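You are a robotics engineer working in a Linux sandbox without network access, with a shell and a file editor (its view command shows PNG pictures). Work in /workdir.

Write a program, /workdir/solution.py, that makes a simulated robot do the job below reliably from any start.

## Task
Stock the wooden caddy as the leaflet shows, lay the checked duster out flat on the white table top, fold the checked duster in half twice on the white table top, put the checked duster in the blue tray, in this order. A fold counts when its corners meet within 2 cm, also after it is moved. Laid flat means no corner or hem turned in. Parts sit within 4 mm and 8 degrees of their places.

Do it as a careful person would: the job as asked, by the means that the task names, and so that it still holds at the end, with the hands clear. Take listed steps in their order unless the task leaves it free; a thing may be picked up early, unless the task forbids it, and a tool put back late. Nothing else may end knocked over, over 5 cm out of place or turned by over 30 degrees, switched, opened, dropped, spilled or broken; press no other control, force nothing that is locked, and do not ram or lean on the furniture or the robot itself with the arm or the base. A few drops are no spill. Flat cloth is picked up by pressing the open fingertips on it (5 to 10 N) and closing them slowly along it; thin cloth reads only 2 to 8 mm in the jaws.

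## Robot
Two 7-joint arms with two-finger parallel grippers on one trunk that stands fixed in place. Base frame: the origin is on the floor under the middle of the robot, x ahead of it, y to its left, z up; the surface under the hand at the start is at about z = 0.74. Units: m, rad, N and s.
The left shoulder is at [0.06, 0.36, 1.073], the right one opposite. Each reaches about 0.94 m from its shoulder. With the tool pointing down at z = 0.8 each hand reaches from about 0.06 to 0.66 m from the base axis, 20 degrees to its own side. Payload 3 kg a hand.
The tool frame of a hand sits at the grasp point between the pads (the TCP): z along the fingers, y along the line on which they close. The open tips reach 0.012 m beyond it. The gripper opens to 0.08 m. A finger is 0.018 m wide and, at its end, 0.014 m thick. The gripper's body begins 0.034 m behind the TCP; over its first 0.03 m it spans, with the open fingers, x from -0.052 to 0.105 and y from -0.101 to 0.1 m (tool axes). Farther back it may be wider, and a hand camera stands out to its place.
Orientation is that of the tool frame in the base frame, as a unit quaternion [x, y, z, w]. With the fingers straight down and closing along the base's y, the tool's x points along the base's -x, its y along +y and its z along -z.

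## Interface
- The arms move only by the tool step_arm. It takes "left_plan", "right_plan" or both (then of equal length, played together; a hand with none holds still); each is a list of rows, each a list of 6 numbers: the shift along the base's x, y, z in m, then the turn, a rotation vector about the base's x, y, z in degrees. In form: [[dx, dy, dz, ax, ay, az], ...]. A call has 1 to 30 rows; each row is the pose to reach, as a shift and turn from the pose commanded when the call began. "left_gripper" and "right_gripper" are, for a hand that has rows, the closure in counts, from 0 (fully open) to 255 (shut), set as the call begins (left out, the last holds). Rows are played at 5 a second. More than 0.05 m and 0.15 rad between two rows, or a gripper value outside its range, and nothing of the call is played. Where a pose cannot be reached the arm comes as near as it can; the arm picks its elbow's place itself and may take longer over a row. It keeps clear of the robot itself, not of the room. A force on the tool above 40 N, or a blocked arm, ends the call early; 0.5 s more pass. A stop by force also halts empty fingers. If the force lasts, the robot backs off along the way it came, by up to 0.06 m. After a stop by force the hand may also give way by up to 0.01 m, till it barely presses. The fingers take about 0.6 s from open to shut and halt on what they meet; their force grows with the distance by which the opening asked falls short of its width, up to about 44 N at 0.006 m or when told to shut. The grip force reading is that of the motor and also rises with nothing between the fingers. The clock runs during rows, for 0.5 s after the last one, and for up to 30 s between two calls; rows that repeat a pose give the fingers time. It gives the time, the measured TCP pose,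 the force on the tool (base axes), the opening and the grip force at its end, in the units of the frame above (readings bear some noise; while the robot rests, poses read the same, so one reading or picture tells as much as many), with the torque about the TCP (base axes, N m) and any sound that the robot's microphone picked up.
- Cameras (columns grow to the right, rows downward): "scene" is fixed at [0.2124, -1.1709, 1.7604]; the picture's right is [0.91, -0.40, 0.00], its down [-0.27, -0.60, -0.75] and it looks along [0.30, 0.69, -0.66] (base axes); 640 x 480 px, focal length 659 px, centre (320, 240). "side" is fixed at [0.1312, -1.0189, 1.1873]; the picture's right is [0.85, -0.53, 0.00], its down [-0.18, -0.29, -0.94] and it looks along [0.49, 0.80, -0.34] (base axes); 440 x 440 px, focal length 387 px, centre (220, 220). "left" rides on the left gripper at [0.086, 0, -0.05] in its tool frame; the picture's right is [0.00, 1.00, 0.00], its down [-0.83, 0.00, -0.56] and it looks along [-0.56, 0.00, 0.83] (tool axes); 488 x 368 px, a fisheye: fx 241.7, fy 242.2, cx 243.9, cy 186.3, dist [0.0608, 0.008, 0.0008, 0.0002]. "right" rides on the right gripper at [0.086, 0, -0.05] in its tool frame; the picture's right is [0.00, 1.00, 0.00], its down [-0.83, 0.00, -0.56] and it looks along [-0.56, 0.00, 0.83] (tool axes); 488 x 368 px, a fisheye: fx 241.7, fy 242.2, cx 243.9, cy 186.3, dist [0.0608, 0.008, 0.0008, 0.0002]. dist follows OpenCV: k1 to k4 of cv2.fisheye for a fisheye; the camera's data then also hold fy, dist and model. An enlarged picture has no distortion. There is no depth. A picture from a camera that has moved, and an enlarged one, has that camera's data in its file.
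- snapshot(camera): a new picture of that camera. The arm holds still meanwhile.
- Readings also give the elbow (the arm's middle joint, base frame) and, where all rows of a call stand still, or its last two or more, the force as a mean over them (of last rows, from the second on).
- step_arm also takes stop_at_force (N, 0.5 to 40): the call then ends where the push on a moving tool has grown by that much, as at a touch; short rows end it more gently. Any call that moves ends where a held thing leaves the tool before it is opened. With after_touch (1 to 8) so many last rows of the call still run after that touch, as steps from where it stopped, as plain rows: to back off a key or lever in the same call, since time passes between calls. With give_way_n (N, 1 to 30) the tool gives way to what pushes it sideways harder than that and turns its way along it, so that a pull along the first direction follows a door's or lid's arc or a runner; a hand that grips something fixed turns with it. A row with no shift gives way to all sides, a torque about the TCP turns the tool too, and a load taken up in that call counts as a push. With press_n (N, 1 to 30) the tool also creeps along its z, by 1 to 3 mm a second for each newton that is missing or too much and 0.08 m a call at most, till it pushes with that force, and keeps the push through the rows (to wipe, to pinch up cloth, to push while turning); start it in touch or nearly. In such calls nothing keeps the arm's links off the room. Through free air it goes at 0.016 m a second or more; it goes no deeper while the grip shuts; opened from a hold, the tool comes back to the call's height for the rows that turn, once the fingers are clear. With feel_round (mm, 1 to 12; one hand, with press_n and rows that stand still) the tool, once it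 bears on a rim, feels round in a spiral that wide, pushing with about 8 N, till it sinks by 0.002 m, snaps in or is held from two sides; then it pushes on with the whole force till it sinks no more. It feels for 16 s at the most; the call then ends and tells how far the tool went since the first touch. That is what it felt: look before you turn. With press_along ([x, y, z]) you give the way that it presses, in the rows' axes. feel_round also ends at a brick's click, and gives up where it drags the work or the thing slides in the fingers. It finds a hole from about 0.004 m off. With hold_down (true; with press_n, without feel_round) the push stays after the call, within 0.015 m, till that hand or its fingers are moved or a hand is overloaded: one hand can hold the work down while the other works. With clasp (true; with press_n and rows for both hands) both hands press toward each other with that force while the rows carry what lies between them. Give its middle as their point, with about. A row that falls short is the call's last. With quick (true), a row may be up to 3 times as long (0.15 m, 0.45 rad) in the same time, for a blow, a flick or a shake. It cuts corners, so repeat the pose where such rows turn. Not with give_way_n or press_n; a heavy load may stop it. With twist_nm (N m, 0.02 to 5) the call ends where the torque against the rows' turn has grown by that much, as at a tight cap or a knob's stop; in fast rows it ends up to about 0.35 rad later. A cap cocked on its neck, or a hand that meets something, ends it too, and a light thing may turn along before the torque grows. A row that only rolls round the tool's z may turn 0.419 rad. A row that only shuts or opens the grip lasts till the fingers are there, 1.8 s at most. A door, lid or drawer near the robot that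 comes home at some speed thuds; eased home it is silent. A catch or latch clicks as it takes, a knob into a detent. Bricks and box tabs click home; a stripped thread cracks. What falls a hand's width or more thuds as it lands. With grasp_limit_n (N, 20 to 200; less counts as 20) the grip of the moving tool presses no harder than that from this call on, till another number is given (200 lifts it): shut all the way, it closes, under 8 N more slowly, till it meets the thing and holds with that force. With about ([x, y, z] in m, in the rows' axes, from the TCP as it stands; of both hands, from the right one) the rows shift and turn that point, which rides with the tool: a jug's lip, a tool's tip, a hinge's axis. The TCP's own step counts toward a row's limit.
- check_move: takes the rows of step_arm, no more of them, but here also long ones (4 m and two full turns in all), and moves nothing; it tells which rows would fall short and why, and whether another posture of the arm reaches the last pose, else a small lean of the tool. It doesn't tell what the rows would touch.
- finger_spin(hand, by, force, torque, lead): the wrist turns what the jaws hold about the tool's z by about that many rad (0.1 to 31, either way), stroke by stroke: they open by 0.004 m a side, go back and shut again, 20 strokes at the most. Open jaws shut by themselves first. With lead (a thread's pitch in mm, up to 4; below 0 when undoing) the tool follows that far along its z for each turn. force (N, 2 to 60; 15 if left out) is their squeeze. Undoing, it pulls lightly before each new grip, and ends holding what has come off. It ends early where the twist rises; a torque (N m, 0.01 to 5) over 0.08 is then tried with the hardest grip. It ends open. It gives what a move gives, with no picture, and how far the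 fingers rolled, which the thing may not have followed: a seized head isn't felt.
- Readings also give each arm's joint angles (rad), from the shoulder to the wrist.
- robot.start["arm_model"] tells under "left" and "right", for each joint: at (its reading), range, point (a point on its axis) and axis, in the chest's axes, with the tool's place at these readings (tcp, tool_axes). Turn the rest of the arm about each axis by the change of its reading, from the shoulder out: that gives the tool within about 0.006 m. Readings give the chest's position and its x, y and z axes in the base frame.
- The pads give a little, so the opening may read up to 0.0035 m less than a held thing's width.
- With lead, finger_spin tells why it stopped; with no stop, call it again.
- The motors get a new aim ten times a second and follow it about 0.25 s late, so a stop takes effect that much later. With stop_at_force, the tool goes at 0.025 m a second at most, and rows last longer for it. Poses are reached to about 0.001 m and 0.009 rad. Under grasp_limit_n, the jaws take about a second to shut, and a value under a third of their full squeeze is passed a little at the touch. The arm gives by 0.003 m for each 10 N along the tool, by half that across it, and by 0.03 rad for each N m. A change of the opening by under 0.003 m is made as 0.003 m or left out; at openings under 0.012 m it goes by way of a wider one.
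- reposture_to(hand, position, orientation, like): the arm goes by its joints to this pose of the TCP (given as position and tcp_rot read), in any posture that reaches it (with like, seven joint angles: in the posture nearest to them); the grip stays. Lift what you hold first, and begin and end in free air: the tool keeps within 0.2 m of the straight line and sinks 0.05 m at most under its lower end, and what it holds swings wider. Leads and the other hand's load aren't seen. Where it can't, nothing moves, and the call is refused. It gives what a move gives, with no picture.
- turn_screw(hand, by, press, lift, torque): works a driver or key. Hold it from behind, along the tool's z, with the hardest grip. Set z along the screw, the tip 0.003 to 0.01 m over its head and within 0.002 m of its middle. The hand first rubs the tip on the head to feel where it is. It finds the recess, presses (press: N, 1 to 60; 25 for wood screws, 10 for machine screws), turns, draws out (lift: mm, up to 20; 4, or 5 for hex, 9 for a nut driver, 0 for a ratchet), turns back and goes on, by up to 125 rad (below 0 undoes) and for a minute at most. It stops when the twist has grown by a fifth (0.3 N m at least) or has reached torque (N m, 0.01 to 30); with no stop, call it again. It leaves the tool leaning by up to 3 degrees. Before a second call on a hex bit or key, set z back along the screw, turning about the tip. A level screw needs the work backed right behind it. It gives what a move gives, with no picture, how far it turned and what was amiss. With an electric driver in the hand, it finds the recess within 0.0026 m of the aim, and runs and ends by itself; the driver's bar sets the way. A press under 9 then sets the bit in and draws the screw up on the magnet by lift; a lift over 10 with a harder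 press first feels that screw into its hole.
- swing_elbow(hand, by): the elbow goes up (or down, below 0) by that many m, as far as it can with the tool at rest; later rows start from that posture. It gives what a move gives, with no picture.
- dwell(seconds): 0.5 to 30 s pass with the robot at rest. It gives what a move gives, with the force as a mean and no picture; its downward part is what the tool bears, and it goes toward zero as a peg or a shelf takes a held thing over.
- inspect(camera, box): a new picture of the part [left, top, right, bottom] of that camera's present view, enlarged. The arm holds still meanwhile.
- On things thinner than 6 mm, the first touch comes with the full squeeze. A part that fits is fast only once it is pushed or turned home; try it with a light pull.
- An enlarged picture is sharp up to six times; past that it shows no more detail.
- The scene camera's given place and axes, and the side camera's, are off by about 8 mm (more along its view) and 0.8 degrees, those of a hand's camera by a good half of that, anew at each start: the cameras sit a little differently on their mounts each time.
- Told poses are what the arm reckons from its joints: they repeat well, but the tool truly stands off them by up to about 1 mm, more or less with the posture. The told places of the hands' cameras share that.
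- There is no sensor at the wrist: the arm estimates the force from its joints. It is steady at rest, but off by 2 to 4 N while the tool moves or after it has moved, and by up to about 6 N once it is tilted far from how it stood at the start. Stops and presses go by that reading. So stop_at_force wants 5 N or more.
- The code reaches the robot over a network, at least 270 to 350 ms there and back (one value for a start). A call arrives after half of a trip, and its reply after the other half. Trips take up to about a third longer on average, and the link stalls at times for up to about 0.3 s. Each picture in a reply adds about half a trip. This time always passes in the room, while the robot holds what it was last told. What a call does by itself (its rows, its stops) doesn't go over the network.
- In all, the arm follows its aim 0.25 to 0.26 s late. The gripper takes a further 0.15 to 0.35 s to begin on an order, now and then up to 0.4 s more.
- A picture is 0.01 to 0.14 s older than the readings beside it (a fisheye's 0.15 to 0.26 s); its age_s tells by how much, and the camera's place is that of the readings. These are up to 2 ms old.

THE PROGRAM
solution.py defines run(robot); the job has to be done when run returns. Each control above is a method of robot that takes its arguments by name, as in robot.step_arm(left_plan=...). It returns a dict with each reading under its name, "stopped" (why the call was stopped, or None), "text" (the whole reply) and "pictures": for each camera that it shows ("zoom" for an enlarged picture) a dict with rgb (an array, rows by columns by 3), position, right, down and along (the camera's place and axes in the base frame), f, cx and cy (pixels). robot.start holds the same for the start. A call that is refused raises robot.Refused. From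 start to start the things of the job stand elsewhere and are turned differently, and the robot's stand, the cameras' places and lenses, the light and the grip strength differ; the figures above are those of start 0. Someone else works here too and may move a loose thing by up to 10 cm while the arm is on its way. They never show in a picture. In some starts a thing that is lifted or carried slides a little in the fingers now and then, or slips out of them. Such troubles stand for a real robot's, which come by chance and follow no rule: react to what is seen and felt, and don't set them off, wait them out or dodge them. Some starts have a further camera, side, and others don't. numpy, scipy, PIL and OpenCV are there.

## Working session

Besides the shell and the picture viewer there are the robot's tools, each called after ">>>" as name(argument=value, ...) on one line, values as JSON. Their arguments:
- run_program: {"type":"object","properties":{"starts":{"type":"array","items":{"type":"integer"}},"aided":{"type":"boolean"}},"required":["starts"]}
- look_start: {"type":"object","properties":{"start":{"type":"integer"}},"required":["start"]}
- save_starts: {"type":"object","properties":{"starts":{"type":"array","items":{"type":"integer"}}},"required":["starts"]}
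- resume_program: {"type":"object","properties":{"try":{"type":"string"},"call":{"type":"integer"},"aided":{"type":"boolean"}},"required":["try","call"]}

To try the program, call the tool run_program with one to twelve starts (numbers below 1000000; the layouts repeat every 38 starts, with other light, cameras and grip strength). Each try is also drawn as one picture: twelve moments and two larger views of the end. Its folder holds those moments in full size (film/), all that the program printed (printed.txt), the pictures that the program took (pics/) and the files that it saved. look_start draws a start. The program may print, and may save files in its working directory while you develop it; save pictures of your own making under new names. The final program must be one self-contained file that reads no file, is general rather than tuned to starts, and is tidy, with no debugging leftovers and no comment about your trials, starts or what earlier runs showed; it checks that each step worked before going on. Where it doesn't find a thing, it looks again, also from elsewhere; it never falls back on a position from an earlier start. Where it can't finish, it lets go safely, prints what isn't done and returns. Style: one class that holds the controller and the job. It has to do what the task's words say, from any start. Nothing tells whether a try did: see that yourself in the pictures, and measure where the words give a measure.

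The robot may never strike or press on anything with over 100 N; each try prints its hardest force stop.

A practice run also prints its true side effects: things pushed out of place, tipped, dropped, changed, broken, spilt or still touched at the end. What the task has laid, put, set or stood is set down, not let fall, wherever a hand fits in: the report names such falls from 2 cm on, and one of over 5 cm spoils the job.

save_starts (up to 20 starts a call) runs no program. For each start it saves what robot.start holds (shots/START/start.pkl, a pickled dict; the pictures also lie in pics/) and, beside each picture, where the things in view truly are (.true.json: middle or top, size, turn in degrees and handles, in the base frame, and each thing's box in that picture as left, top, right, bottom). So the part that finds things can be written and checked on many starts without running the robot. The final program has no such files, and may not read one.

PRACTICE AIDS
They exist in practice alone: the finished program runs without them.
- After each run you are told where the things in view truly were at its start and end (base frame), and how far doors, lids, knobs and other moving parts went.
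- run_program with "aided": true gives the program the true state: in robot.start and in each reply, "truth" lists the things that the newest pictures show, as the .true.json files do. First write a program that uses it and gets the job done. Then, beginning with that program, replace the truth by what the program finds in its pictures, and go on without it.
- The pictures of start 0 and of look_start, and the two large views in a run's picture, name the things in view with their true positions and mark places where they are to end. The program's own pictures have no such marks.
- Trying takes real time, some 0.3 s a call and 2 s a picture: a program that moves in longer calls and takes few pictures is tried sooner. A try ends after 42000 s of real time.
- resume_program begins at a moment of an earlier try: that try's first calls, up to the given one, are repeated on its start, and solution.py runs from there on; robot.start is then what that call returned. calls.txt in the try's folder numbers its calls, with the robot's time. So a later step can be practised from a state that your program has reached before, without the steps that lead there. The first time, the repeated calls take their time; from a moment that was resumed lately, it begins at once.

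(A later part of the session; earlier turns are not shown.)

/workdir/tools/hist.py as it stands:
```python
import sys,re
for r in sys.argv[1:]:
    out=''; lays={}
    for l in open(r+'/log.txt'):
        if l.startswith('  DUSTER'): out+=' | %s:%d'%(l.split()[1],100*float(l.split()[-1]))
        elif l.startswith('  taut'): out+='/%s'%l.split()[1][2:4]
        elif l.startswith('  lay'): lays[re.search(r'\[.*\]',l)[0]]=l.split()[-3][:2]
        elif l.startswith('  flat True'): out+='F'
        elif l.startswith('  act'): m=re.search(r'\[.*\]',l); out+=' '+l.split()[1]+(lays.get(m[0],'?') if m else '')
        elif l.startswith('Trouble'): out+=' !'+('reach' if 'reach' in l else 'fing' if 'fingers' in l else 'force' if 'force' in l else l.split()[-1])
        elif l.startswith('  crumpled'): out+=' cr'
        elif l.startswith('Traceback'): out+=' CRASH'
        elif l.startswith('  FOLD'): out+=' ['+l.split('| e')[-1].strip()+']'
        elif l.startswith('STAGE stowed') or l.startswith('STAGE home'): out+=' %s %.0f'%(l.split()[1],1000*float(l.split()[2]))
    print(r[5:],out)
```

>>> run_program(starts=[154,160,163,168,175,177,178,180,181,183,185,189], aided=true)

```text
start 154: the program ran to its end; ended at 391 s after 210 calls; force stops 0; side effects: none; picture: runs/094_start154/film.png
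truly, at the start (base frame, m): wooden caddy middle [0.654, 0.505, 0.78], turned -78.0 degrees; white sleeving spool middle [0.438, 0.516, 0.762], turned -82.0 degrees; red sleeving spool middle [0.506, 0.689, 0.762], turned -5.0 degrees; yellow sleeving spool middle [0.484, 0.337, 0.762], turned 147.0 degrees; green sleeving spool middle [0.64, 0.674, 0.762], turned -92.0 degrees; blue terminal pot middle [0.64, 0.25, 0.764], turned -131.0 degrees; red terminal pot middle [0.447, 0.443, 0.764], turned -82.0 degrees; yellow terminal pot middle [0.745, 0.616, 0.764], turned -55.0 degrees; amber tape roll middle [0.373, 0.582, 0.749], turned -9.0 degrees; amber tape roll middle [0.5, 0.611, 0.749], turned 97.0 degrees; amber tape roll middle [0.526, 0.471, 0.749], turned 26.0 degrees; checked duster middle [0.682, 0.139, 0.765], its own corners [[0.567, 0.217, 0.741], [0.648, 0.151, 0.741], [0.817, 0.047, 0.743], [0.631, 0.052, 0.741]], 21% lying open; white table top top [0.785, 0.116, 0.74], turned -78.0 degrees; tray top [0.754, -0.284, 0.744], turned -69.0 degrees
truly, at the end (base frame, m): wooden caddy middle [0.655, 0.506, 0.78], turned -79.0 degrees; white sleeving spool middle [0.671, 0.604, 0.78], turned -82.0 degrees; red sleeving spool middle [0.683, 0.543, 0.78], turned -155.0 degrees; yellow sleeving spool middle [0.696, 0.483, 0.78], turned 149.0 degrees; green sleeving spool middle [0.707, 0.422, 0.78], turned -112.0 degrees; blue terminal pot middle [0.64, 0.25, 0.764], turned -131.0 degrees; red terminal pot middle [0.628, 0.538, 0.771], turned -135.0 degrees; yellow terminal pot middle [0.631, 0.482, 0.77], turned 5.0 degrees; amber tape roll middle [0.373, 0.582, 0.749], turned -9.0 degrees; amber tape roll middle [0.5, 0.611, 0.749], turned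 97.0 degrees; amber tape roll middle [0.526, 0.471, 0.749], turned 26.0 degrees; checked duster middle [0.682, 0.139, 0.765], its own corners [[0.567, 0.217, 0.741], [0.648, 0.151, 0.741], [0.817, 0.047, 0.743], [0.631, 0.052, 0.741]], 21% lying open; white table top top [0.785, 0.116, 0.74], turned -78.0 degrees; tray top [0.754, -0.284, 0.744], turned -69.0 degrees; caddy leaflet middle [0.925, 0.516, 0.873], turned -77.0 degrees

start 160: the program ran to its end; ended at 1031 s after 526 calls; force stops 0; side effects: none; picture: runs/094_start160/film.png
truly, at the start (base frame, m): wooden caddy middle [0.832, 0.377, 0.78], turned -88.0 degrees; white sleeving spool middle [0.665, 0.324, 0.762], turned 6.0 degrees; red sleeving spool middle [0.596, 0.502, 0.762], turned 113.0 degrees; yellow sleeving spool middle [0.744, 0.133, 0.762], turned -32.0 degrees; green sleeving spool middle [0.582, 0.264, 0.762], turned -50.0 degrees; blue terminal pot middle [0.689, 0.522, 0.764], turned 171.0 degrees; red terminal pot middle [0.553, 0.357, 0.764], turned -72.0 degrees; yellow terminal pot middle [0.795, 0.557, 0.764], turned -36.0 degrees; amber tape roll middle [0.605, 0.587, 0.749], turned -20.0 degrees; amber tape roll middle [0.71, 0.441, 0.749], turned -99.0 degrees; amber tape roll middle [0.703, 0.595, 0.749], turned 71.0 degrees; checked duster middle [0.68, -0.085, 0.766], its own corners [[0.563, -0.041, 0.744], [0.648, -0.093, 0.741], [0.797, -0.149, 0.741], [0.618, -0.128, 0.755]], 18% lying open; white table top top [0.829, -0.048, 0.74], turned -93.0 degrees; tray top [0.768, -0.503, 0.744], turned -75.0 degrees
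truly, at the end (base frame, m): wooden caddy middle [0.834, 0.375, 0.78], turned -88.0 degrees; white sleeving spool middle [0.867, 0.468, 0.78], turned 36.0 degrees; red sleeving spool middle [0.869, 0.407, 0.78], turned 132.0 degrees; yellow sleeving spool middle [0.871, 0.346, 0.78], turned 47.0 degrees; green sleeving spool middle [0.875, 0.283, 0.78], turned -90.0 degrees; blue terminal pot middle [0.803, 0.466, 0.77], turned 161.0 degrees; red terminal pot middle [0.805, 0.41, 0.77], turned -152.0 degrees; yellow terminal pot middle [0.807, 0.355, 0.77], turned -86.0 degrees; amber tape roll middle [0.805, 0.284, 0.786], turned -60.0 degrees; amber tape roll middle [0.806, 0.286, 0.767], turned -108.0 degrees; amber tape roll middle [0.805, 0.285, 0.805], turned -29.0 degrees; checked duster middle [0.75, -0.499, 0.75], its own corners [[0.687, -0.607, 0.745], [0.717, -0.615, 0.749], [0.705, -0.617, 0.747], [0.686, -0.6, 0.75]], 25% lying open; white table top top [0.829, -0.048, 0.74], turned -93.0 degrees; tray top [0.767, -0.495, 0.744], turned -76.0 degrees; blue tray middle [0.767, -0.495, 0.757], turned -76.0 degrees

start 163: the program ran to its end; ended at 177 s after 96 calls; force stops 0; side effects: none; picture: runs/094_start163/film.png
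truly, at the start (base frame, m): wooden caddy middle [0.779, 0.224, 0.78], turned -102.0 degrees; white sleeving spool middle [0.577, 0.057, 0.762], turned -6.0 degrees; red sleeving spool middle [0.61, 0.481, 0.762], turned -44.0 degrees; yellow sleeving spool middle [0.674, 0.006, 0.762], turned -72.0 degrees; green sleeving spool middle [0.654, 0.227, 0.762], turned 42.0 degrees; blue terminal pot middle [0.67, 0.367, 0.764], turned -173.0 degrees; red terminal pot middle [0.55, -0.035, 0.764], turned -30.0 degrees; yellow terminal pot middle [0.952, 0.383, 0.764], turned -26.0 degrees; amber tape roll middle [0.566, 0.387, 0.749], turned -111.0 degrees; amber tape roll middle [0.719, 0.479, 0.749], turned 133.0 degrees; amber tape roll middle [0.838, 0.441, 0.749], turned -42.0 degrees; checked duster middle [0.679, -0.175, 0.759], its own corners [[0.597, -0.076, 0.741], [0.677, -0.158, 0.741], [0.773, -0.209, 0.741], [0.633, -0.199, 0.756]], 21% lying open; white table top top [0.756, -0.18, 0.74], turned -101.0 degrees; tray top [0.546, -0.57, 0.744], turned -112.0 degrees; blue tray middle [0.546, -0.57, 0.757], turned -112.0 degrees
truly, at the end (base frame, m): wooden caddy middle [0.779, 0.224, 0.78], turned -102.0 degrees; white sleeving spool middle [0.834, 0.306, 0.78], turned 14.0 degrees; red sleeving spool middle [0.821, 0.247, 0.78], turned -13.0 degrees; yellow sleeving spool middle [0.807, 0.186, 0.78], turned -101.0 degrees; green sleeving spool middle [0.794, 0.126, 0.78], turned 22.0 degrees; blue terminal pot middle [0.67, 0.367, 0.764], turned -173.0 degrees; red terminal pot middle [0.55, -0.035, 0.764], turned -30.0 degrees; yellow terminal pot middle [0.952, 0.383, 0.764], turned -26.0 degrees; amber tape roll middle [0.566, 0.387, 0.749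], turned -111.0 degrees; amber tape roll middle [0.719, 0.479, 0.749], turned 133.0 degrees; amber tape roll middle [0.838, 0.441, 0.749], turned -42.0 degrees; checked duster middle [0.679, -0.175, 0.759], its own corners [[0.597, -0.076, 0.741], [0.677, -0.158, 0.741], [0.773, -0.209, 0.741], [0.633, -0.199, 0.756]], 21% lying open; tray top [0.546, -0.57, 0.744], turned -112.0 degrees; caddy leaflet middle [1.022, 0.11, 0.873], turned -101.0 degrees; blue tray middle [0.546, -0.57, 0.757], turned -112.0 degrees

start 168: the program ran to its end; ended at 1237 s after 581 calls; force stops 0; side effects: none; picture: runs/094_start168/film.png
truly, at the start (base frame, m): wooden caddy middle [0.713, 0.239, 0.78], turned 77.0 degrees; white sleeving spool middle [0.611, 0.403, 0.762], turned -20.0 degrees; red sleeving spool middle [0.843, 0.4, 0.762], turned -123.0 degrees; yellow sleeving spool middle [0.432, 0.109, 0.762], turned 113.0 degrees; green sleeving spool middle [0.558, 0.105, 0.762], turned 83.0 degrees; blue terminal pot middle [0.499, 0.164, 0.764], turned 135.0 degrees; red terminal pot middle [0.534, 0.441, 0.764], turned -155.0 degrees; yellow terminal pot middle [0.759, 0.426, 0.764], turned 148.0 degrees; amber tape roll middle [0.529, 0.253, 0.749], turned -143.0 degrees; amber tape roll middle [0.591, 0.508, 0.749], turned 160.0 degrees; amber tape roll middle [0.665, 0.467, 0.749], turned 57.0 degrees; checked duster middle [0.519, -0.216, 0.765], its own corners [[0.47, -0.096, 0.747], [0.518, -0.191, 0.741], [0.597, -0.27, 0.744], [0.429, -0.238, 0.744]], 20% lying open; white table top top [0.661, -0.183, 0.74], turned -104.0 degrees; tray top [0.477, -0.5, 0.744], turned -106.0 degrees; blue tray middle [0.477, -0.5, 0.757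], turned -106.0 degrees
truly, at the end (base frame, m): wooden caddy middle [0.714, 0.241, 0.78], turned 72.0 degrees; white sleeving spool middle [0.653, 0.164, 0.78], turned -45.0 degrees; red sleeving spool middle [0.672, 0.223, 0.78], turned -127.0 degrees; yellow sleeving spool middle [0.691, 0.281, 0.78], turned 88.0 degrees; green sleeving spool middle [0.709, 0.339, 0.78], turned 78.0 degrees; blue terminal pot middle [0.713, 0.143, 0.77], turned 145.0 degrees; red terminal pot middle [0.73, 0.197, 0.77], turned -175.0 degrees; yellow terminal pot middle [0.746, 0.25, 0.77], turned 168.0 degrees; amber tape roll middle [0.771, 0.315, 0.767], turned -133.0 degrees; amber tape roll middle [0.771, 0.314, 0.805], turned 100.0 degrees; amber tape roll middle [0.772, 0.314, 0.786], turned 17.0 degrees; checked duster middle [0.451, -0.487, 0.752], its own corners [[0.358, -0.567, 0.748], [0.362, -0.559, 0.747], [0.359, -0.568, 0.745], [0.372, -0.574, 0.755]], 21% lying open; white table top top [0.661, -0.183, 0.74], turned -104.0 degrees; tray top [0.476, -0.49, 0.744], turned -106.0 degrees; blue tray middle [0.476, -0.49, 0.757], turned -106.0 degrees

start 175: the program ran to its end; ended at 1407 s after 587 calls; force stops 4, the hardest at 104 N; side effects: none; picture: runs/094_start175/film.png
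truly, at the start (base frame, m): wooden caddy middle [0.681, 0.187, 0.78], turned 78.0 degrees; white sleeving spool middle [0.525, -0.052, 0.762], turned 163.0 degrees; red sleeving spool middle [0.483, 0.314, 0.762], turned 28.0 degrees; yellow sleeving spool middle [0.409, 0.045, 0.762], turned 73.0 degrees; green sleeving spool middle [0.527, 0.501, 0.762], turned 160.0 degrees; blue terminal pot middle [0.427, 0.181, 0.764], turned -21.0 degrees; red terminal pot middle [0.532, 0.025, 0.764], turned 123.0 degrees; yellow terminal pot middle [0.603, 0.436, 0.764], turned 53.0 degrees; amber tape roll middle [0.436, 0.447, 0.749], turned -86.0 degrees; amber tape roll middle [0.729, 0.46, 0.749], turned 176.0 degrees; amber tape roll middle [0.404, 0.358, 0.749], turned 58.0 degrees; checked duster middle [0.612, -0.214, 0.765], its own corners [[0.499, -0.144, 0.745], [0.589, -0.208, 0.741], [0.748, -0.229, 0.742], [0.554, -0.255, 0.747]], 17% lying open; white table top top [0.641, -0.15, 0.74], turned -97.0 degrees; tray top [0.452, -0.569, 0.744], turned -72.0 degrees
truly, at the end (base frame, m): wooden caddy middle [0.682, 0.187, 0.78], turned 79.0 degrees; white sleeving spool middle [0.629, 0.102, 0.78], turned -176.0 degrees; red sleeving spool middle [0.641, 0.164, 0.78], turned 18.0 degrees; yellow sleeving spool middle [0.653, 0.225, 0.78], turned 103.0 degrees; green sleeving spool middle [0.665, 0.285, 0.78], turned 120.0 degrees; blue terminal pot middle [0.692, 0.09, 0.77], turned -102.0 degrees; red terminal pot middle [0.703, 0.145, 0.77], turned -136.0 degrees; yellow terminal pot middle [0.714, 0.199, 0.77], turned -96.0 degrees; amber tape roll middle [0.73, 0.268, 0.786], turned -106.0 degrees; amber tape roll middle [0.73, 0.268, 0.805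], turned 156.0 degrees; amber tape roll middle [0.73, 0.268, 0.767], turned 48.0 degrees; checked duster middle [0.454, -0.213, 0.742], its own corners [[0.56, -0.422, 0.743], [0.272, -0.384, 0.749], [0.33, 0.014, 0.741], [0.64, -0.035, 0.742]], 97% lying open; white table top top [0.641, -0.15, 0.74], turned -97.0 degrees; tray top [0.453, -0.566, 0.744], turned -72.0 degrees; blue tray middle [0.453, -0.566, 0.757], turned -72.0 degrees

start 177: the program ran to its end; ended at 348 s after 189 calls; force stops 0; side effects: none; picture: runs/094_start177/film.png
truly, at the start (base frame, m): wooden caddy middle [0.764, 0.286, 0.78], turned -102.0 degrees; white sleeving spool middle [0.666, 0.43, 0.762], turned -86.0 degrees; red sleeving spool middle [0.597, 0.498, 0.762], turned -122.0 degrees; yellow sleeving spool middle [0.583, -0.024, 0.762], turned -106.0 degrees; green sleeving spool middle [0.57, 0.089, 0.762], turned -25.0 degrees; blue terminal pot middle [0.86, 0.171, 0.764], turned 77.0 degrees; red terminal pot middle [0.51, 0.043, 0.764], turned -11.0 degrees; yellow terminal pot middle [0.536, 0.299, 0.764], turned 30.0 degrees; amber tape roll middle [0.57, 0.412, 0.749], turned -75.0 degrees; amber tape roll middle [0.627, 0.306, 0.749], turned -178.0 degrees; amber tape roll middle [0.801, 0.46, 0.749], turned 1.0 degrees; checked duster middle [0.567, -0.226, 0.768], its own corners [[0.545, -0.119, 0.745], [0.584, -0.207, 0.741], [0.616, -0.284, 0.744], [0.518, -0.203, 0.78]], 14% lying open; white table top top [0.705, -0.161, 0.74], turned -105.0 degrees; tray top [0.558, -0.495, 0.744], turned -134.0 degrees; blue tray middle [0.558, -0.495, 0.757], turned -134.0 degrees
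truly, at the end (base frame, m): wooden caddy middle [0.764, 0.277, 0.78], turned -106.0 degrees; white sleeving spool middle [0.824, 0.355, 0.78], turned -104.0 degrees; red sleeving spool middle [0.807, 0.296, 0.78], turned -85.0 degrees; yellow sleeving spool middle [0.789, 0.237, 0.78], turned -79.0 degrees; green sleeving spool middle [0.772, 0.179, 0.78], turned 12.0 degrees; blue terminal pot middle [0.763, 0.375, 0.77], turned -2.0 degrees; red terminal pot middle [0.748, 0.32, 0.77], turned -61.0 degrees; yellow terminal pot middle [0.732, 0.266, 0.77], turned -29.0 degrees; amber tape roll middle [0.707, 0.2, 0.786], turned -164.0 degrees; amber tape roll middle [0.708, 0.201, 0.767], turned -169.0 degrees; amber tape roll middle [0.801, 0.46, 0.749], turned 1.0 degrees; checked duster middle [0.567, -0.226, 0.768], its own corners [[0.545, -0.119, 0.745], [0.584, -0.207, 0.741], [0.616, -0.284, 0.744], [0.518, -0.203, 0.78]], 14% lying open; white table top top [0.705, -0.161, 0.74], turned -105.0 degrees; tray top [0.558, -0.495, 0.744], turned -134.0 degrees; caddy leaflet middle [1.016, 0.164, 0.873], turned -107.0 degrees; blue tray middle [0.558, -0.495, 0.757], turned -134.0 degrees

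start 178: the program ran to its end; ended at 1679 s after 717 calls; force stops 0; side effects: none; picture: runs/094_start178/film.png
truly, at the start (base frame, m): wooden caddy middle [0.782, 0.559, 0.78], turned -95.0 degrees; white sleeving spool middle [0.588, 0.732, 0.762], turned 26.0 degrees; red sleeving spool middle [0.668, 0.803, 0.762], turned -114.0 degrees; yellow sleeving spool middle [0.482, 0.417, 0.762], turned 78.0 degrees; green sleeving spool middle [0.528, 0.502, 0.762], turned 34.0 degrees; blue terminal pot middle [0.717, 0.329, 0.764], turned -19.0 degrees; red terminal pot middle [0.627, 0.43, 0.764], turned -148.0 degrees; yellow terminal pot middle [0.796, 0.754, 0.764], turned 120.0 degrees; amber tape roll middle [0.679, 0.724, 0.749], turned 13.0 degrees; amber tape roll middle [0.645, 0.518, 0.749], turned -144.0 degrees; amber tape roll middle [0.51, 0.61, 0.749], turned 90.0 degrees; checked duster middle [0.609, 0.156, 0.765], its own corners [[0.53, 0.277, 0.744], [0.603, 0.167, 0.741], [0.688, 0.049, 0.741], [0.545, 0.156, 0.773]], 17% lying open; white table top top [0.718, 0.175, 0.74], turned -97.0 degrees; tray top [0.595, -0.086, 0.744], turned -105.0 degrees; blue tray middle [0.595, -0.086, 0.757], turned -105.0 degrees
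truly, at the end (base frame, m): wooden caddy middle [0.783, 0.56, 0.78], turned -95.0 degrees; white sleeving spool middle [0.827, 0.65, 0.78], turned -64.0 degrees; red sleeving spool middle [0.821, 0.586, 0.78], turned 116.0 degrees; yellow sleeving spool middle [0.816, 0.526, 0.78], turned -32.0 degrees; green sleeving spool middle [0.81, 0.464, 0.78], turned 24.0 degrees; blue terminal pot middle [0.763, 0.655, 0.77], turned 100.0 degrees; red terminal pot middle [0.759, 0.598, 0.77], turned -148.0 degrees; yellow terminal pot middle [0.754, 0.544, 0.77], turned 31.0 degrees; amber tape roll middle [0.743, 0.475, 0.805], turned -7.0 degrees; amber tape roll middle [0.744, 0.475, 0.767], turned -153.0 degrees; amber tape roll middle [0.744, 0.476, 0.786], turned 80.0 degrees; checked duster middle [0.458, 0.134, 0.739], its own corners [[0.627, 0.294, 0.752], [0.375, 0.324, 0.677], [0.328, -0.073, 0.735], [0.578, 0.041, 0.742]], 61% lying open; white table top top [0.718, 0.175, 0.74], turned -97.0 degrees; tray top [0.59, -0.084, 0.744], turned -104.0 degrees; blue tray middle [0.59, -0.084, 0.757], turned -104.0 degrees

start 180: the program ran to its end; ended at 983 s after 454 calls; force stops 0; side effects: none; picture: runs/094_start180/film.png
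truly, at the start (base frame, m): wooden caddy middle [0.797, 0.234, 0.78], turned -95.0 degrees; white sleeving spool middle [0.56, 0.446, 0.762], turned 137.0 degrees; red sleeving spool middle [0.546, 0.248, 0.762], turned 112.0 degrees; yellow sleeving spool middle [0.67, 0.145, 0.762], turned -74.0 degrees; green sleeving spool middle [0.581, 0.015, 0.762], turned 87.0 degrees; blue terminal pot middle [0.661, 0.25, 0.764], turned -7.0 degrees; red terminal pot middle [0.781, 0.419, 0.764], turned -110.0 degrees; yellow terminal pot middle [0.702, 0.452, 0.764], turned -26.0 degrees; amber tape roll middle [0.636, 0.532, 0.749], turned 58.0 degrees; amber tape roll middle [0.671, 0.332, 0.749], turned 114.0 degrees; amber tape roll middle [0.823, 0.494, 0.749], turned 65.0 degrees; checked duster middle [0.736, -0.156, 0.763], its own corners [[0.637, -0.079, 0.748], [0.728, -0.135, 0.741], [0.858, -0.167, 0.742], [0.676, -0.251, 0.741]], 22% lying open; white table top top [0.798, -0.106, 0.74], turned -94.0 degrees; tray top [0.627, -0.416, 0.744], turned -85.0 degrees; blue tray middle [0.627, -0.416, 0.757], turned -85.0 degrees
truly, at the end (base frame, m): wooden caddy middle [0.799, 0.233, 0.78], turned -95.0 degrees; white sleeving spool middle [0.843, 0.322, 0.78], turned 137.0 degrees; red sleeving spool middle [0.838, 0.261, 0.78], turned 132.0 degrees; yellow sleeving spool middle [0.832, 0.2, 0.78], turned -115.0 degrees; green sleeving spool middle [0.827, 0.136, 0.78], turned 86.0 degrees; blue terminal pot middle [0.78, 0.328, 0.77], turned -96.0 degrees; red terminal pot middle [0.775, 0.272, 0.77], turned -149.0 degrees; yellow terminal pot middle [0.77, 0.216, 0.77], turned 44.0 degrees; amber tape roll middle [0.76, 0.146, 0.786], turned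 18.0 degrees; amber tape roll middle [0.76, 0.147, 0.767], turned 105.0 degrees; amber tape roll middle [0.761, 0.147, 0.805], turned -45.0 degrees; checked duster middle [0.61, -0.418, 0.748], its own corners [[0.539, -0.521, 0.748], [0.541, -0.522, 0.747], [0.542, -0.524, 0.745], [0.555, -0.518, 0.752]], 26% lying open; white table top top [0.798, -0.106, 0.74], turned -94.0 degrees; tray top [0.624, -0.413, 0.744], turned -85.0 degrees; blue tray middle [0.624, -0.413, 0.757], turned -85.0 degrees

start 181: the program ran to its end; ended at 1365 s after 622 calls; force stops 1, the hardest at 55 N; side effects: none; picture: runs/094_start181/film.png
truly, at the start (base frame, m): wooden caddy middle [0.654, 0.132, 0.78], turned 63.0 degrees; white sleeving spool middle [0.386, 0.458, 0.762], turned 150.0 degrees; red sleeving spool middle [0.48, 0.312, 0.762], turned -6.0 degrees; yellow sleeving spool middle [0.498, 0.036, 0.762], turned -3.0 degrees; green sleeving spool middle [0.399, 0.309, 0.762], turned -48.0 degrees; blue terminal pot middle [0.564, 0.35, 0.764], turned -170.0 degrees; red terminal pot middle [0.43, 0.159, 0.764], turned 74.0 degrees; yellow terminal pot middle [0.719, 0.464, 0.764], turned 107.0 degrees; amber tape roll middle [0.534, 0.438, 0.749], turned -30.0 degrees; amber tape roll middle [0.671, 0.38, 0.749], turned 87.0 degrees; amber tape roll middle [0.491, 0.237, 0.749], turned -84.0 degrees; checked duster middle [0.574, -0.249, 0.767], its own corners [[0.449, -0.168, 0.745], [0.561, -0.239, 0.741], [0.658, -0.321, 0.741], [0.51, -0.252, 0.783]], 18% lying open; white table top top [0.661, -0.172, 0.74], turned -94.0 degrees; tray top [0.559, -0.495, 0.744], turned -84.0 degrees; caddy leaflet middle [0.9, 0.234, 0.873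], turned -95.0 degrees
truly, at the end (base frame, m): wooden caddy middle [0.653, 0.132, 0.78], turned 64.0 degrees; white sleeving spool middle [0.579, 0.064, 0.78], turned 100.0 degrees; red sleeving spool middle [0.607, 0.12, 0.78], turned -16.0 degrees; yellow sleeving spool middle [0.635, 0.175, 0.78], turned 57.0 degrees; green sleeving spool middle [0.661, 0.232, 0.78], turned -55.0 degrees; blue terminal pot middle [0.636, 0.036, 0.77], turned 20.0 degrees; red terminal pot middle [0.661, 0.086, 0.77], turned 144.0 degrees; yellow terminal pot middle [0.686, 0.138, 0.77], turned 157.0 degrees; amber tape roll middle [0.72, 0.197, 0.805], turned -20.0 degrees; amber tape roll middle [0.719, 0.197, 0.786], turned 67.0 degrees; amber tape roll middle [0.719, 0.198, 0.767], turned -84.0 degrees; checked duster middle [0.555, -0.497, 0.748], its own corners [[0.488, -0.604, 0.75], [0.487, -0.599, 0.75], [0.504, -0.606, 0.751], [0.486, -0.6, 0.749]], 26% lying open; white table top top [0.661, -0.172, 0.74], turned -94.0 degrees; tray top [0.561, -0.49, 0.744], turned -84.0 degrees; blue tray middle [0.561, -0.49, 0.757], turned -84.0 degrees

start 183: the program ran to its end; ended at 1217 s after 542 calls; force stops 3, the hardest at 63 N; side effects: none; picture: runs/094_start183/film.png
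truly, at the start (base frame, m): wooden caddy middle [0.656, 0.221, 0.78], turned -89.0 degrees; white sleeving spool middle [0.529, 0.233, 0.762], turned 47.0 degrees; red sleeving spool middle [0.466, 0.352, 0.762], turned 154.0 degrees; yellow sleeving spool middle [0.58, -0.039, 0.762], turned -110.0 degrees; green sleeving spool middle [0.426, 0.237, 0.762], turned -36.0 degrees; blue terminal pot middle [0.612, 0.44, 0.764], turned -14.0 degrees; red terminal pot middle [0.386, 0.163, 0.764], turned 37.0 degrees; yellow terminal pot middle [0.466, 0.528, 0.764], turned -24.0 degrees; amber tape roll middle [0.541, 0.494, 0.749], turned -8.0 degrees; amber tape roll middle [0.688, 0.467, 0.749], turned 96.0 degrees; amber tape roll middle [0.777, 0.474, 0.749], turned 157.0 degrees; checked duster middle [0.552, -0.142, 0.773], its own corners [[0.427, -0.084, 0.741], [0.53, -0.147, 0.741], [0.635, -0.197, 0.741], [0.543, -0.17, 0.741]], 14% lying open; white table top top [0.656, -0.132, 0.74], turned -95.0 degrees; tray top [0.491, -0.487, 0.744], turned -104.0 degrees
truly, at the end (base frame, m): wooden caddy middle [0.659, 0.219, 0.78], turned -93.0 degrees; white sleeving spool middle [0.699, 0.309, 0.78], turned 54.0 degrees; red sleeving spool middle [0.695, 0.248, 0.78], turned 140.0 degrees; green sleeving spool middle [0.689, 0.126, 0.78], turned -50.0 degrees; blue terminal pot middle [0.636, 0.313, 0.77], turned -125.0 degrees; red terminal pot middle [0.633, 0.258, 0.77], turned 137.0 degrees; yellow terminal pot middle [0.629, 0.202, 0.77], turned -143.0 degrees; amber tape roll middle [0.622, 0.133, 0.767], turned -48.0 degrees; amber tape roll middle [0.621, 0.133, 0.786], turned -24.0 degrees; amber tape roll middle [0.622, 0.134, 0.805],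 turned 47.0 degrees; checked duster middle [0.487, -0.487, 0.749], its own corners [[0.375, -0.551, 0.746], [0.405, -0.556, 0.752], [0.377, -0.543, 0.754], [0.375, -0.55, 0.748]], 26% lying open; white table top top [0.656, -0.132, 0.74], turned -95.0 degrees; tray top [0.493, -0.489, 0.744], turned -103.0 degrees; blue tray middle [0.493, -0.489, 0.757], turned -103.0 degrees

start 185: the program ran to its end; ended at 1094 s after 560 calls; force stops 1, the hardest at 40 N; side effects: none; picture: runs/094_start185/film.png
truly, at the start (base frame, m): wooden caddy middle [0.8, 0.222, 0.78], turned -91.0 degrees; white sleeving spool middle [0.544, 0.383, 0.762], turned 92.0 degrees; red sleeving spool middle [0.648, 0.508, 0.762], turned -36.0 degrees; yellow sleeving spool middle [0.569, 0.168, 0.762], turned 69.0 degrees; green sleeving spool middle [0.684, 0.183, 0.762], turned 86.0 degrees; blue terminal pot middle [0.651, 0.024, 0.764], turned 128.0 degrees; red terminal pot middle [0.525, 0.557, 0.764], turned 35.0 degrees; yellow terminal pot middle [0.825, 0.428, 0.764], turned -33.0 degrees; amber tape roll middle [0.641, 0.397, 0.749], turned -88.0 degrees; amber tape roll middle [0.644, 0.28, 0.749], turned 179.0 degrees; amber tape roll middle [0.752, 0.436, 0.749], turned -89.0 degrees; checked duster middle [0.768, -0.082, 0.769], its own corners [[0.643, -0.056, 0.743], [0.755, -0.091, 0.741], [0.876, -0.093, 0.741], [0.726, -0.157, 0.742]], 17% lying open; white table top top [0.829, -0.072, 0.74], turned -90.0 degrees; tray top [0.704, -0.358, 0.744], turned -84.0 degrees; blue tray middle [0.704, -0.358, 0.757], turned -84.0 degrees
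truly, at the end (base frame, m): wooden caddy middle [0.802, 0.221, 0.78], turned -91.0 degrees; white sleeving spool middle [0.84, 0.313, 0.78], turned 82.0 degrees; red sleeving spool middle [0.838, 0.252, 0.78], turned -56.0 degrees; yellow sleeving spool middle [0.837, 0.189, 0.78], turned 79.0 degrees; green sleeving spool middle [0.835, 0.127, 0.78], turned 66.0 degrees; blue terminal pot middle [0.776, 0.314, 0.77], turned 158.0 degrees; red terminal pot middle [0.775, 0.258, 0.77], turned -105.0 degrees; yellow terminal pot middle [0.774, 0.202, 0.77], turned -13.0 degrees; amber tape roll middle [0.767, 0.135, 0.786], turned -108.0 degrees; amber tape roll middle [0.767, 0.134, 0.767], turned 168.0 degrees; amber tape roll middle [0.767, 0.135, 0.805], turned -109.0 degrees; checked duster middle [0.703, -0.357, 0.75], its own corners [[0.64, -0.46, 0.753], [0.627, -0.455, 0.745], [0.625, -0.451, 0.747], [0.625, -0.449, 0.75]], 25% lying open; white table top top [0.829, -0.072, 0.74], turned -90.0 degrees; tray top [0.705, -0.356, 0.744], turned -84.0 degrees; blue tray middle [0.705, -0.356, 0.757], turned -84.0 degrees

start 189: the program ran to its end; ended at 2054 s after 823 calls; force stops 0; side effects: none; picture: runs/094_start189/film.png
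truly, at the start (base frame, m): wooden caddy middle [0.785, 0.135, 0.78], turned -91.0 degrees; white sleeving spool middle [0.503, 0.089, 0.762], turned -7.0 degrees; red sleeving spool middle [0.611, 0.519, 0.762], turned -142.0 degrees; yellow sleeving spool middle [0.586, 0.089, 0.762], turned -106.0 degrees; green sleeving spool middle [0.768, 0.453, 0.762], turned -103.0 degrees; blue terminal pot middle [0.661, 0.102, 0.764], turned 102.0 degrees; red terminal pot middle [0.534, 0.349, 0.764], turned -58.0 degrees; yellow terminal pot middle [0.72, 0.357, 0.764], turned 21.0 degrees; amber tape roll middle [0.516, 0.441, 0.749], turned 140.0 degrees; amber tape roll middle [0.52, 0.197, 0.749], turned 21.0 degrees; amber tape roll middle [0.638, 0.357, 0.749], turned -83.0 degrees; checked duster middle [0.714, -0.112, 0.77], its own corners [[0.595, -0.061, 0.746], [0.703, -0.108, 0.741], [0.808, -0.11, 0.741], [0.67, -0.132, 0.819]], 15% lying open; white table top top [0.781, -0.125, 0.74], turned -90.0 degrees; tray top [0.633, -0.541, 0.744], turned -66.0 degrees
truly, at the end (base frame, m): wooden caddy middle [0.788, 0.134, 0.78], turned -91.0 degrees; white sleeving spool middle [0.825, 0.226, 0.78], turned 33.0 degrees; red sleeving spool middle [0.823, 0.164, 0.78], turned 87.0 degrees; yellow sleeving spool middle [0.823, 0.102, 0.78], turned 163.0 degrees; green sleeving spool middle [0.821, 0.039, 0.78], turned -113.0 degrees; blue terminal pot middle [0.762, 0.227, 0.77], turned 112.0 degrees; red terminal pot middle [0.76, 0.171, 0.77], turned -88.0 degrees; yellow terminal pot middle [0.759, 0.115, 0.77], turned 31.0 degrees; amber tape roll middle [0.755, 0.045, 0.805], turned 110.0 degrees; amber tape roll middle [0.755, 0.046, 0.767],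 turned 21.0 degrees; amber tape roll middle [0.755, 0.046, 0.786], turned -103.0 degrees; checked duster middle [0.658, 0.041, 0.748], its own corners [[0.718, 0.293, 0.744], [0.576, 0.104, 0.766], [0.7, -0.219, 0.745], [0.502, -0.014, 0.754]], 48% lying open; white table top top [0.781, -0.125, 0.74], turned -90.0 degrees; tray top [0.596, -0.368, 0.744], turned -90.0 degrees
```

```bash
cd /workdir && wc -l src/*.py && python3 tools/hist.py runs/094* 2>&1 | head -80
```

```text
    86 src/a_head.py
   559 src/b_geometry.py
   343 src/c_control.py
   252 src/d_see.py
   255 src/e_parts.py
   270 src/f_stock.py
    58 src/g_look.py
   192 src/h_cloth.py
   124 src/i_flat.py
   249 src/j_fold.py
    41 src/k_run.py
  2429 total
094_start154  !fing !one CRASH CRASH
094_start160  !fing | 1:18 tr | 2:35 H1.3in/43 | 3:54 H1.3in/34 | 4:75 W3.1ou/34 | 5:82 sl | 6:98F | 7:98 | 8:100 | 9:100 | 10:50 | 11:51 | 12:26 | 13:26 | 14:26 | 15:24 !belong | 16:24 !out | 17:24 !out | 18:24 !out | 19:24 !out | 20:24 !out | 21:24 !out | 22:24 !out | 23:24 !out | 24:24 !out | 25:24 !out | 26:24 !out | 27:24 !out | 28:24 !out | 29:24 !out | 30:24 !out | 31:24 !out | 32:24 !out | 33:24 !out | 34:24 !out | 35:24 !out | 36:24 !out | 37:24 !out | 38:24 !out | 39:24 !out | 40:24 !out | 41:24 !out | 42:24 !out | 43:24 !out | 44:24 !out | 45:24 !out CRASH
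094_start163  CRASH CRASH
094_start168  | 1:20 tr | 2:36 H0.9in/42 | 3:52 H1.0in/29 !reach | 4:41 H1.2in/29 | 5:46 H1.3in/16 | 6:71 W2.4ou/27 | 7:72 sl | 8:95 W3.1ou/35 | 9:76 sl | 10:100 sl | 11:99F | 12:99 | 13:98 | 14:50 | 15:50 | 16:26 | 17:26 | 18:26 | 19:21 !belong | 20:21 !out | 21:21 !out | 22:21 !out | 23:21 !out | 24:21 !out | 25:21 !out | 26:21 !out | 27:21 !out | 28:21 !out | 29:21 !out | 30:21 !out | 31:21 !out | 32:21 !out | 33:21 !out | 34:21 !out | 35:21 !out | 36:21 !out | 37:21 !out | 38:21 !out | 39:21 !out | 40:21 !out | 41:21 !out | 42:21 !out | 43:21 !out | 44:21 !out | 45:21 !out | 46:21 !out | 47:21 !out | 48:21 !out | 49:21 !out CRASH
094_start175  | 1:17 H1.1on/26 | 2:30 H0.8on/32 | 3:35 tr !fing | 4:35 tr | 5:36 H0.9on/22 | 6:30 H0.9on/38 | 7:38 H0.8on/33 | 8:35 tr | 9:42 H1.0on/42 | 10:56 H1.2on/35 | 11:87 W2.9ou/35 | 12:66 sl | 13:72 sl | 14:73 sl | 15:75 sl | 16:76 sl | 17:91 sl | 18:89 W2.4ou/21 | 19:79 sl | 20:99 sl | 21:99 W3.1ou/35 | 22:77 sl | 23:99F !it | 24:99F !it | 25:99F !it | 26:99F !it | 27:99F !it | 28:99F !it CRASH
094_start177  !one CRASH CRASH
094_start178  !fing | 1:18 tr | 2:35 H1.1in/47 | 3:48 H1.4in/23 | 4:76 H2.2in/21 | 5:78 W2.2ou/22 | 6:61 sl | 7:79 sl | 8:79 W2.7ou/25 | 9:85 sl | 10:97 W3.1ou/35 | 11:83 sl | 12:98 W2.9ou/35 | 13:83 sl | 14:100 W3.2ou/35 | 15:81 sl | 16:100 W2.9ou/35 | 17:83 sl | 18:100 W3.3ou/36 | 19:82 sl | 20:100 W3.2ou/35 | 21:83 sl | 22:100 W3.0ou/35 | 23:82 sl | 24:100 W2.9ou/24 | 25:88 sl | 26:100 W3.0ou/24 | 27:88 sl | 28:100 W2.7ou/35 | 29:83 sl | 30:99 W3.0ou/35 CRASH
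094_start180  !fing | 1:22 tr | 2:46 H1.0in/42 | 3:53 H1.0in/34 | 4:90 W3.0ou/34 | 5:83 sl | 6:100F | 7:100 | 8:100 | 9:51 | 10:51 | 11:26 | 12:26 | 13:26 | 14:26 stowed 19 | 15:26 home 17
094_start181  !fing !place | 1:18 tr | 2:36 H1.5in/16 | 3:43 H1.2on !fing | 4:43 H1.3on/32 !reach | 5:64 H1.3in/35 | 6:77 W3.1ou/34 | 7:76 sl | 8:99 sl | 9:99 W3.2ou/35 | 10:77 sl | 11:100 sl | 12:100F | 13:100 | 14:99 | 15:98 | 16:98 | 17:51 | 18:51 | 19:50 | 20:26 | 21:26 | 22:26 | 23:26 stowed 19 | 24:26 home 19
094_start183  | 1:14 tr | 2:45 H1.3in/47 | 3:50 H1.4on/16 | 4:59 H0.9in/45 | 5:46 H1.4in/23 | 6:84 W2.8ou/25 | 7:85 sl | 8:99F | 9:99 | 10:99 | 11:98 | 12:51 | 13:50 | 14:50 | 15:50 | 16:26 | 17:26 | 18:26 | 19:26 stowed 32 | 20:26 home 31
094_start185  !fing | 1:17 tr | 2:21 tr | 3:34 H1.3in/37 | 4:72 W3.0ou/34 | 5:81 sl | 6:100F | 7:100 | 8:98 | 9:99 | 10:51 | 11:51 | 12:51 | 13:26 | 14:26 | 15:26 | 16:23 !belong | 17:23 !out | 18:23 !out | 19:23 !out | 20:23 !out | 21:23 !out | 22:23 !out | 23:23 !out | 24:23 !out | 25:23 !out | 26:23 !out | 27:23 !out | 28:23 !out | 29:23 !out | 30:23 !out | 31:23 !out | 32:23 !out | 33:23 !out | 34:23 !out | 35:23 !out | 36:23 !out | 37:23 !out | 38:23 !out | 39:23 !out | 40:23 !out | 41:23 !out | 42:23 !out | 43:23 !out | 44:23 !out | 45:23 !out | 46:23 !out CRASH
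094_start189  | 1:15 tr | 2:26 H0.9in/35 | 3:73 W3.0ou/34 | 4:81 sl | 5:100F | 6:100 | 7:98 | 8:100 | 9:51 | 10:50 | 11:50 !missed | 12:51 | 13:51 | 14:26 | 15:26 | 16:26 | 17:21 !belong | 18:21 !out | 19:21 !out | 20:21 !out | 21:21 !out | 22:21 !out | 23:21 !out | 24:21 !out | 25:21 !out | 26:21 !out | 27:21 !out | 28:21 !out | 29:21 tr | 30:17 tr | 31:24 tr | 32:28 tr | 33:47 H0.9in/40 | 34:55 H2.3on/22 | 35:70 tr | 36:35 H1.4in/47 | 37:52 tr | 38:49 H1.0in/42 | 39:51 tr | 40:33 tr | 41:47 H1.2in/46 | 42:45 tr | 43:38 tr | 44:42 H1.1in/48 | 45:48
```

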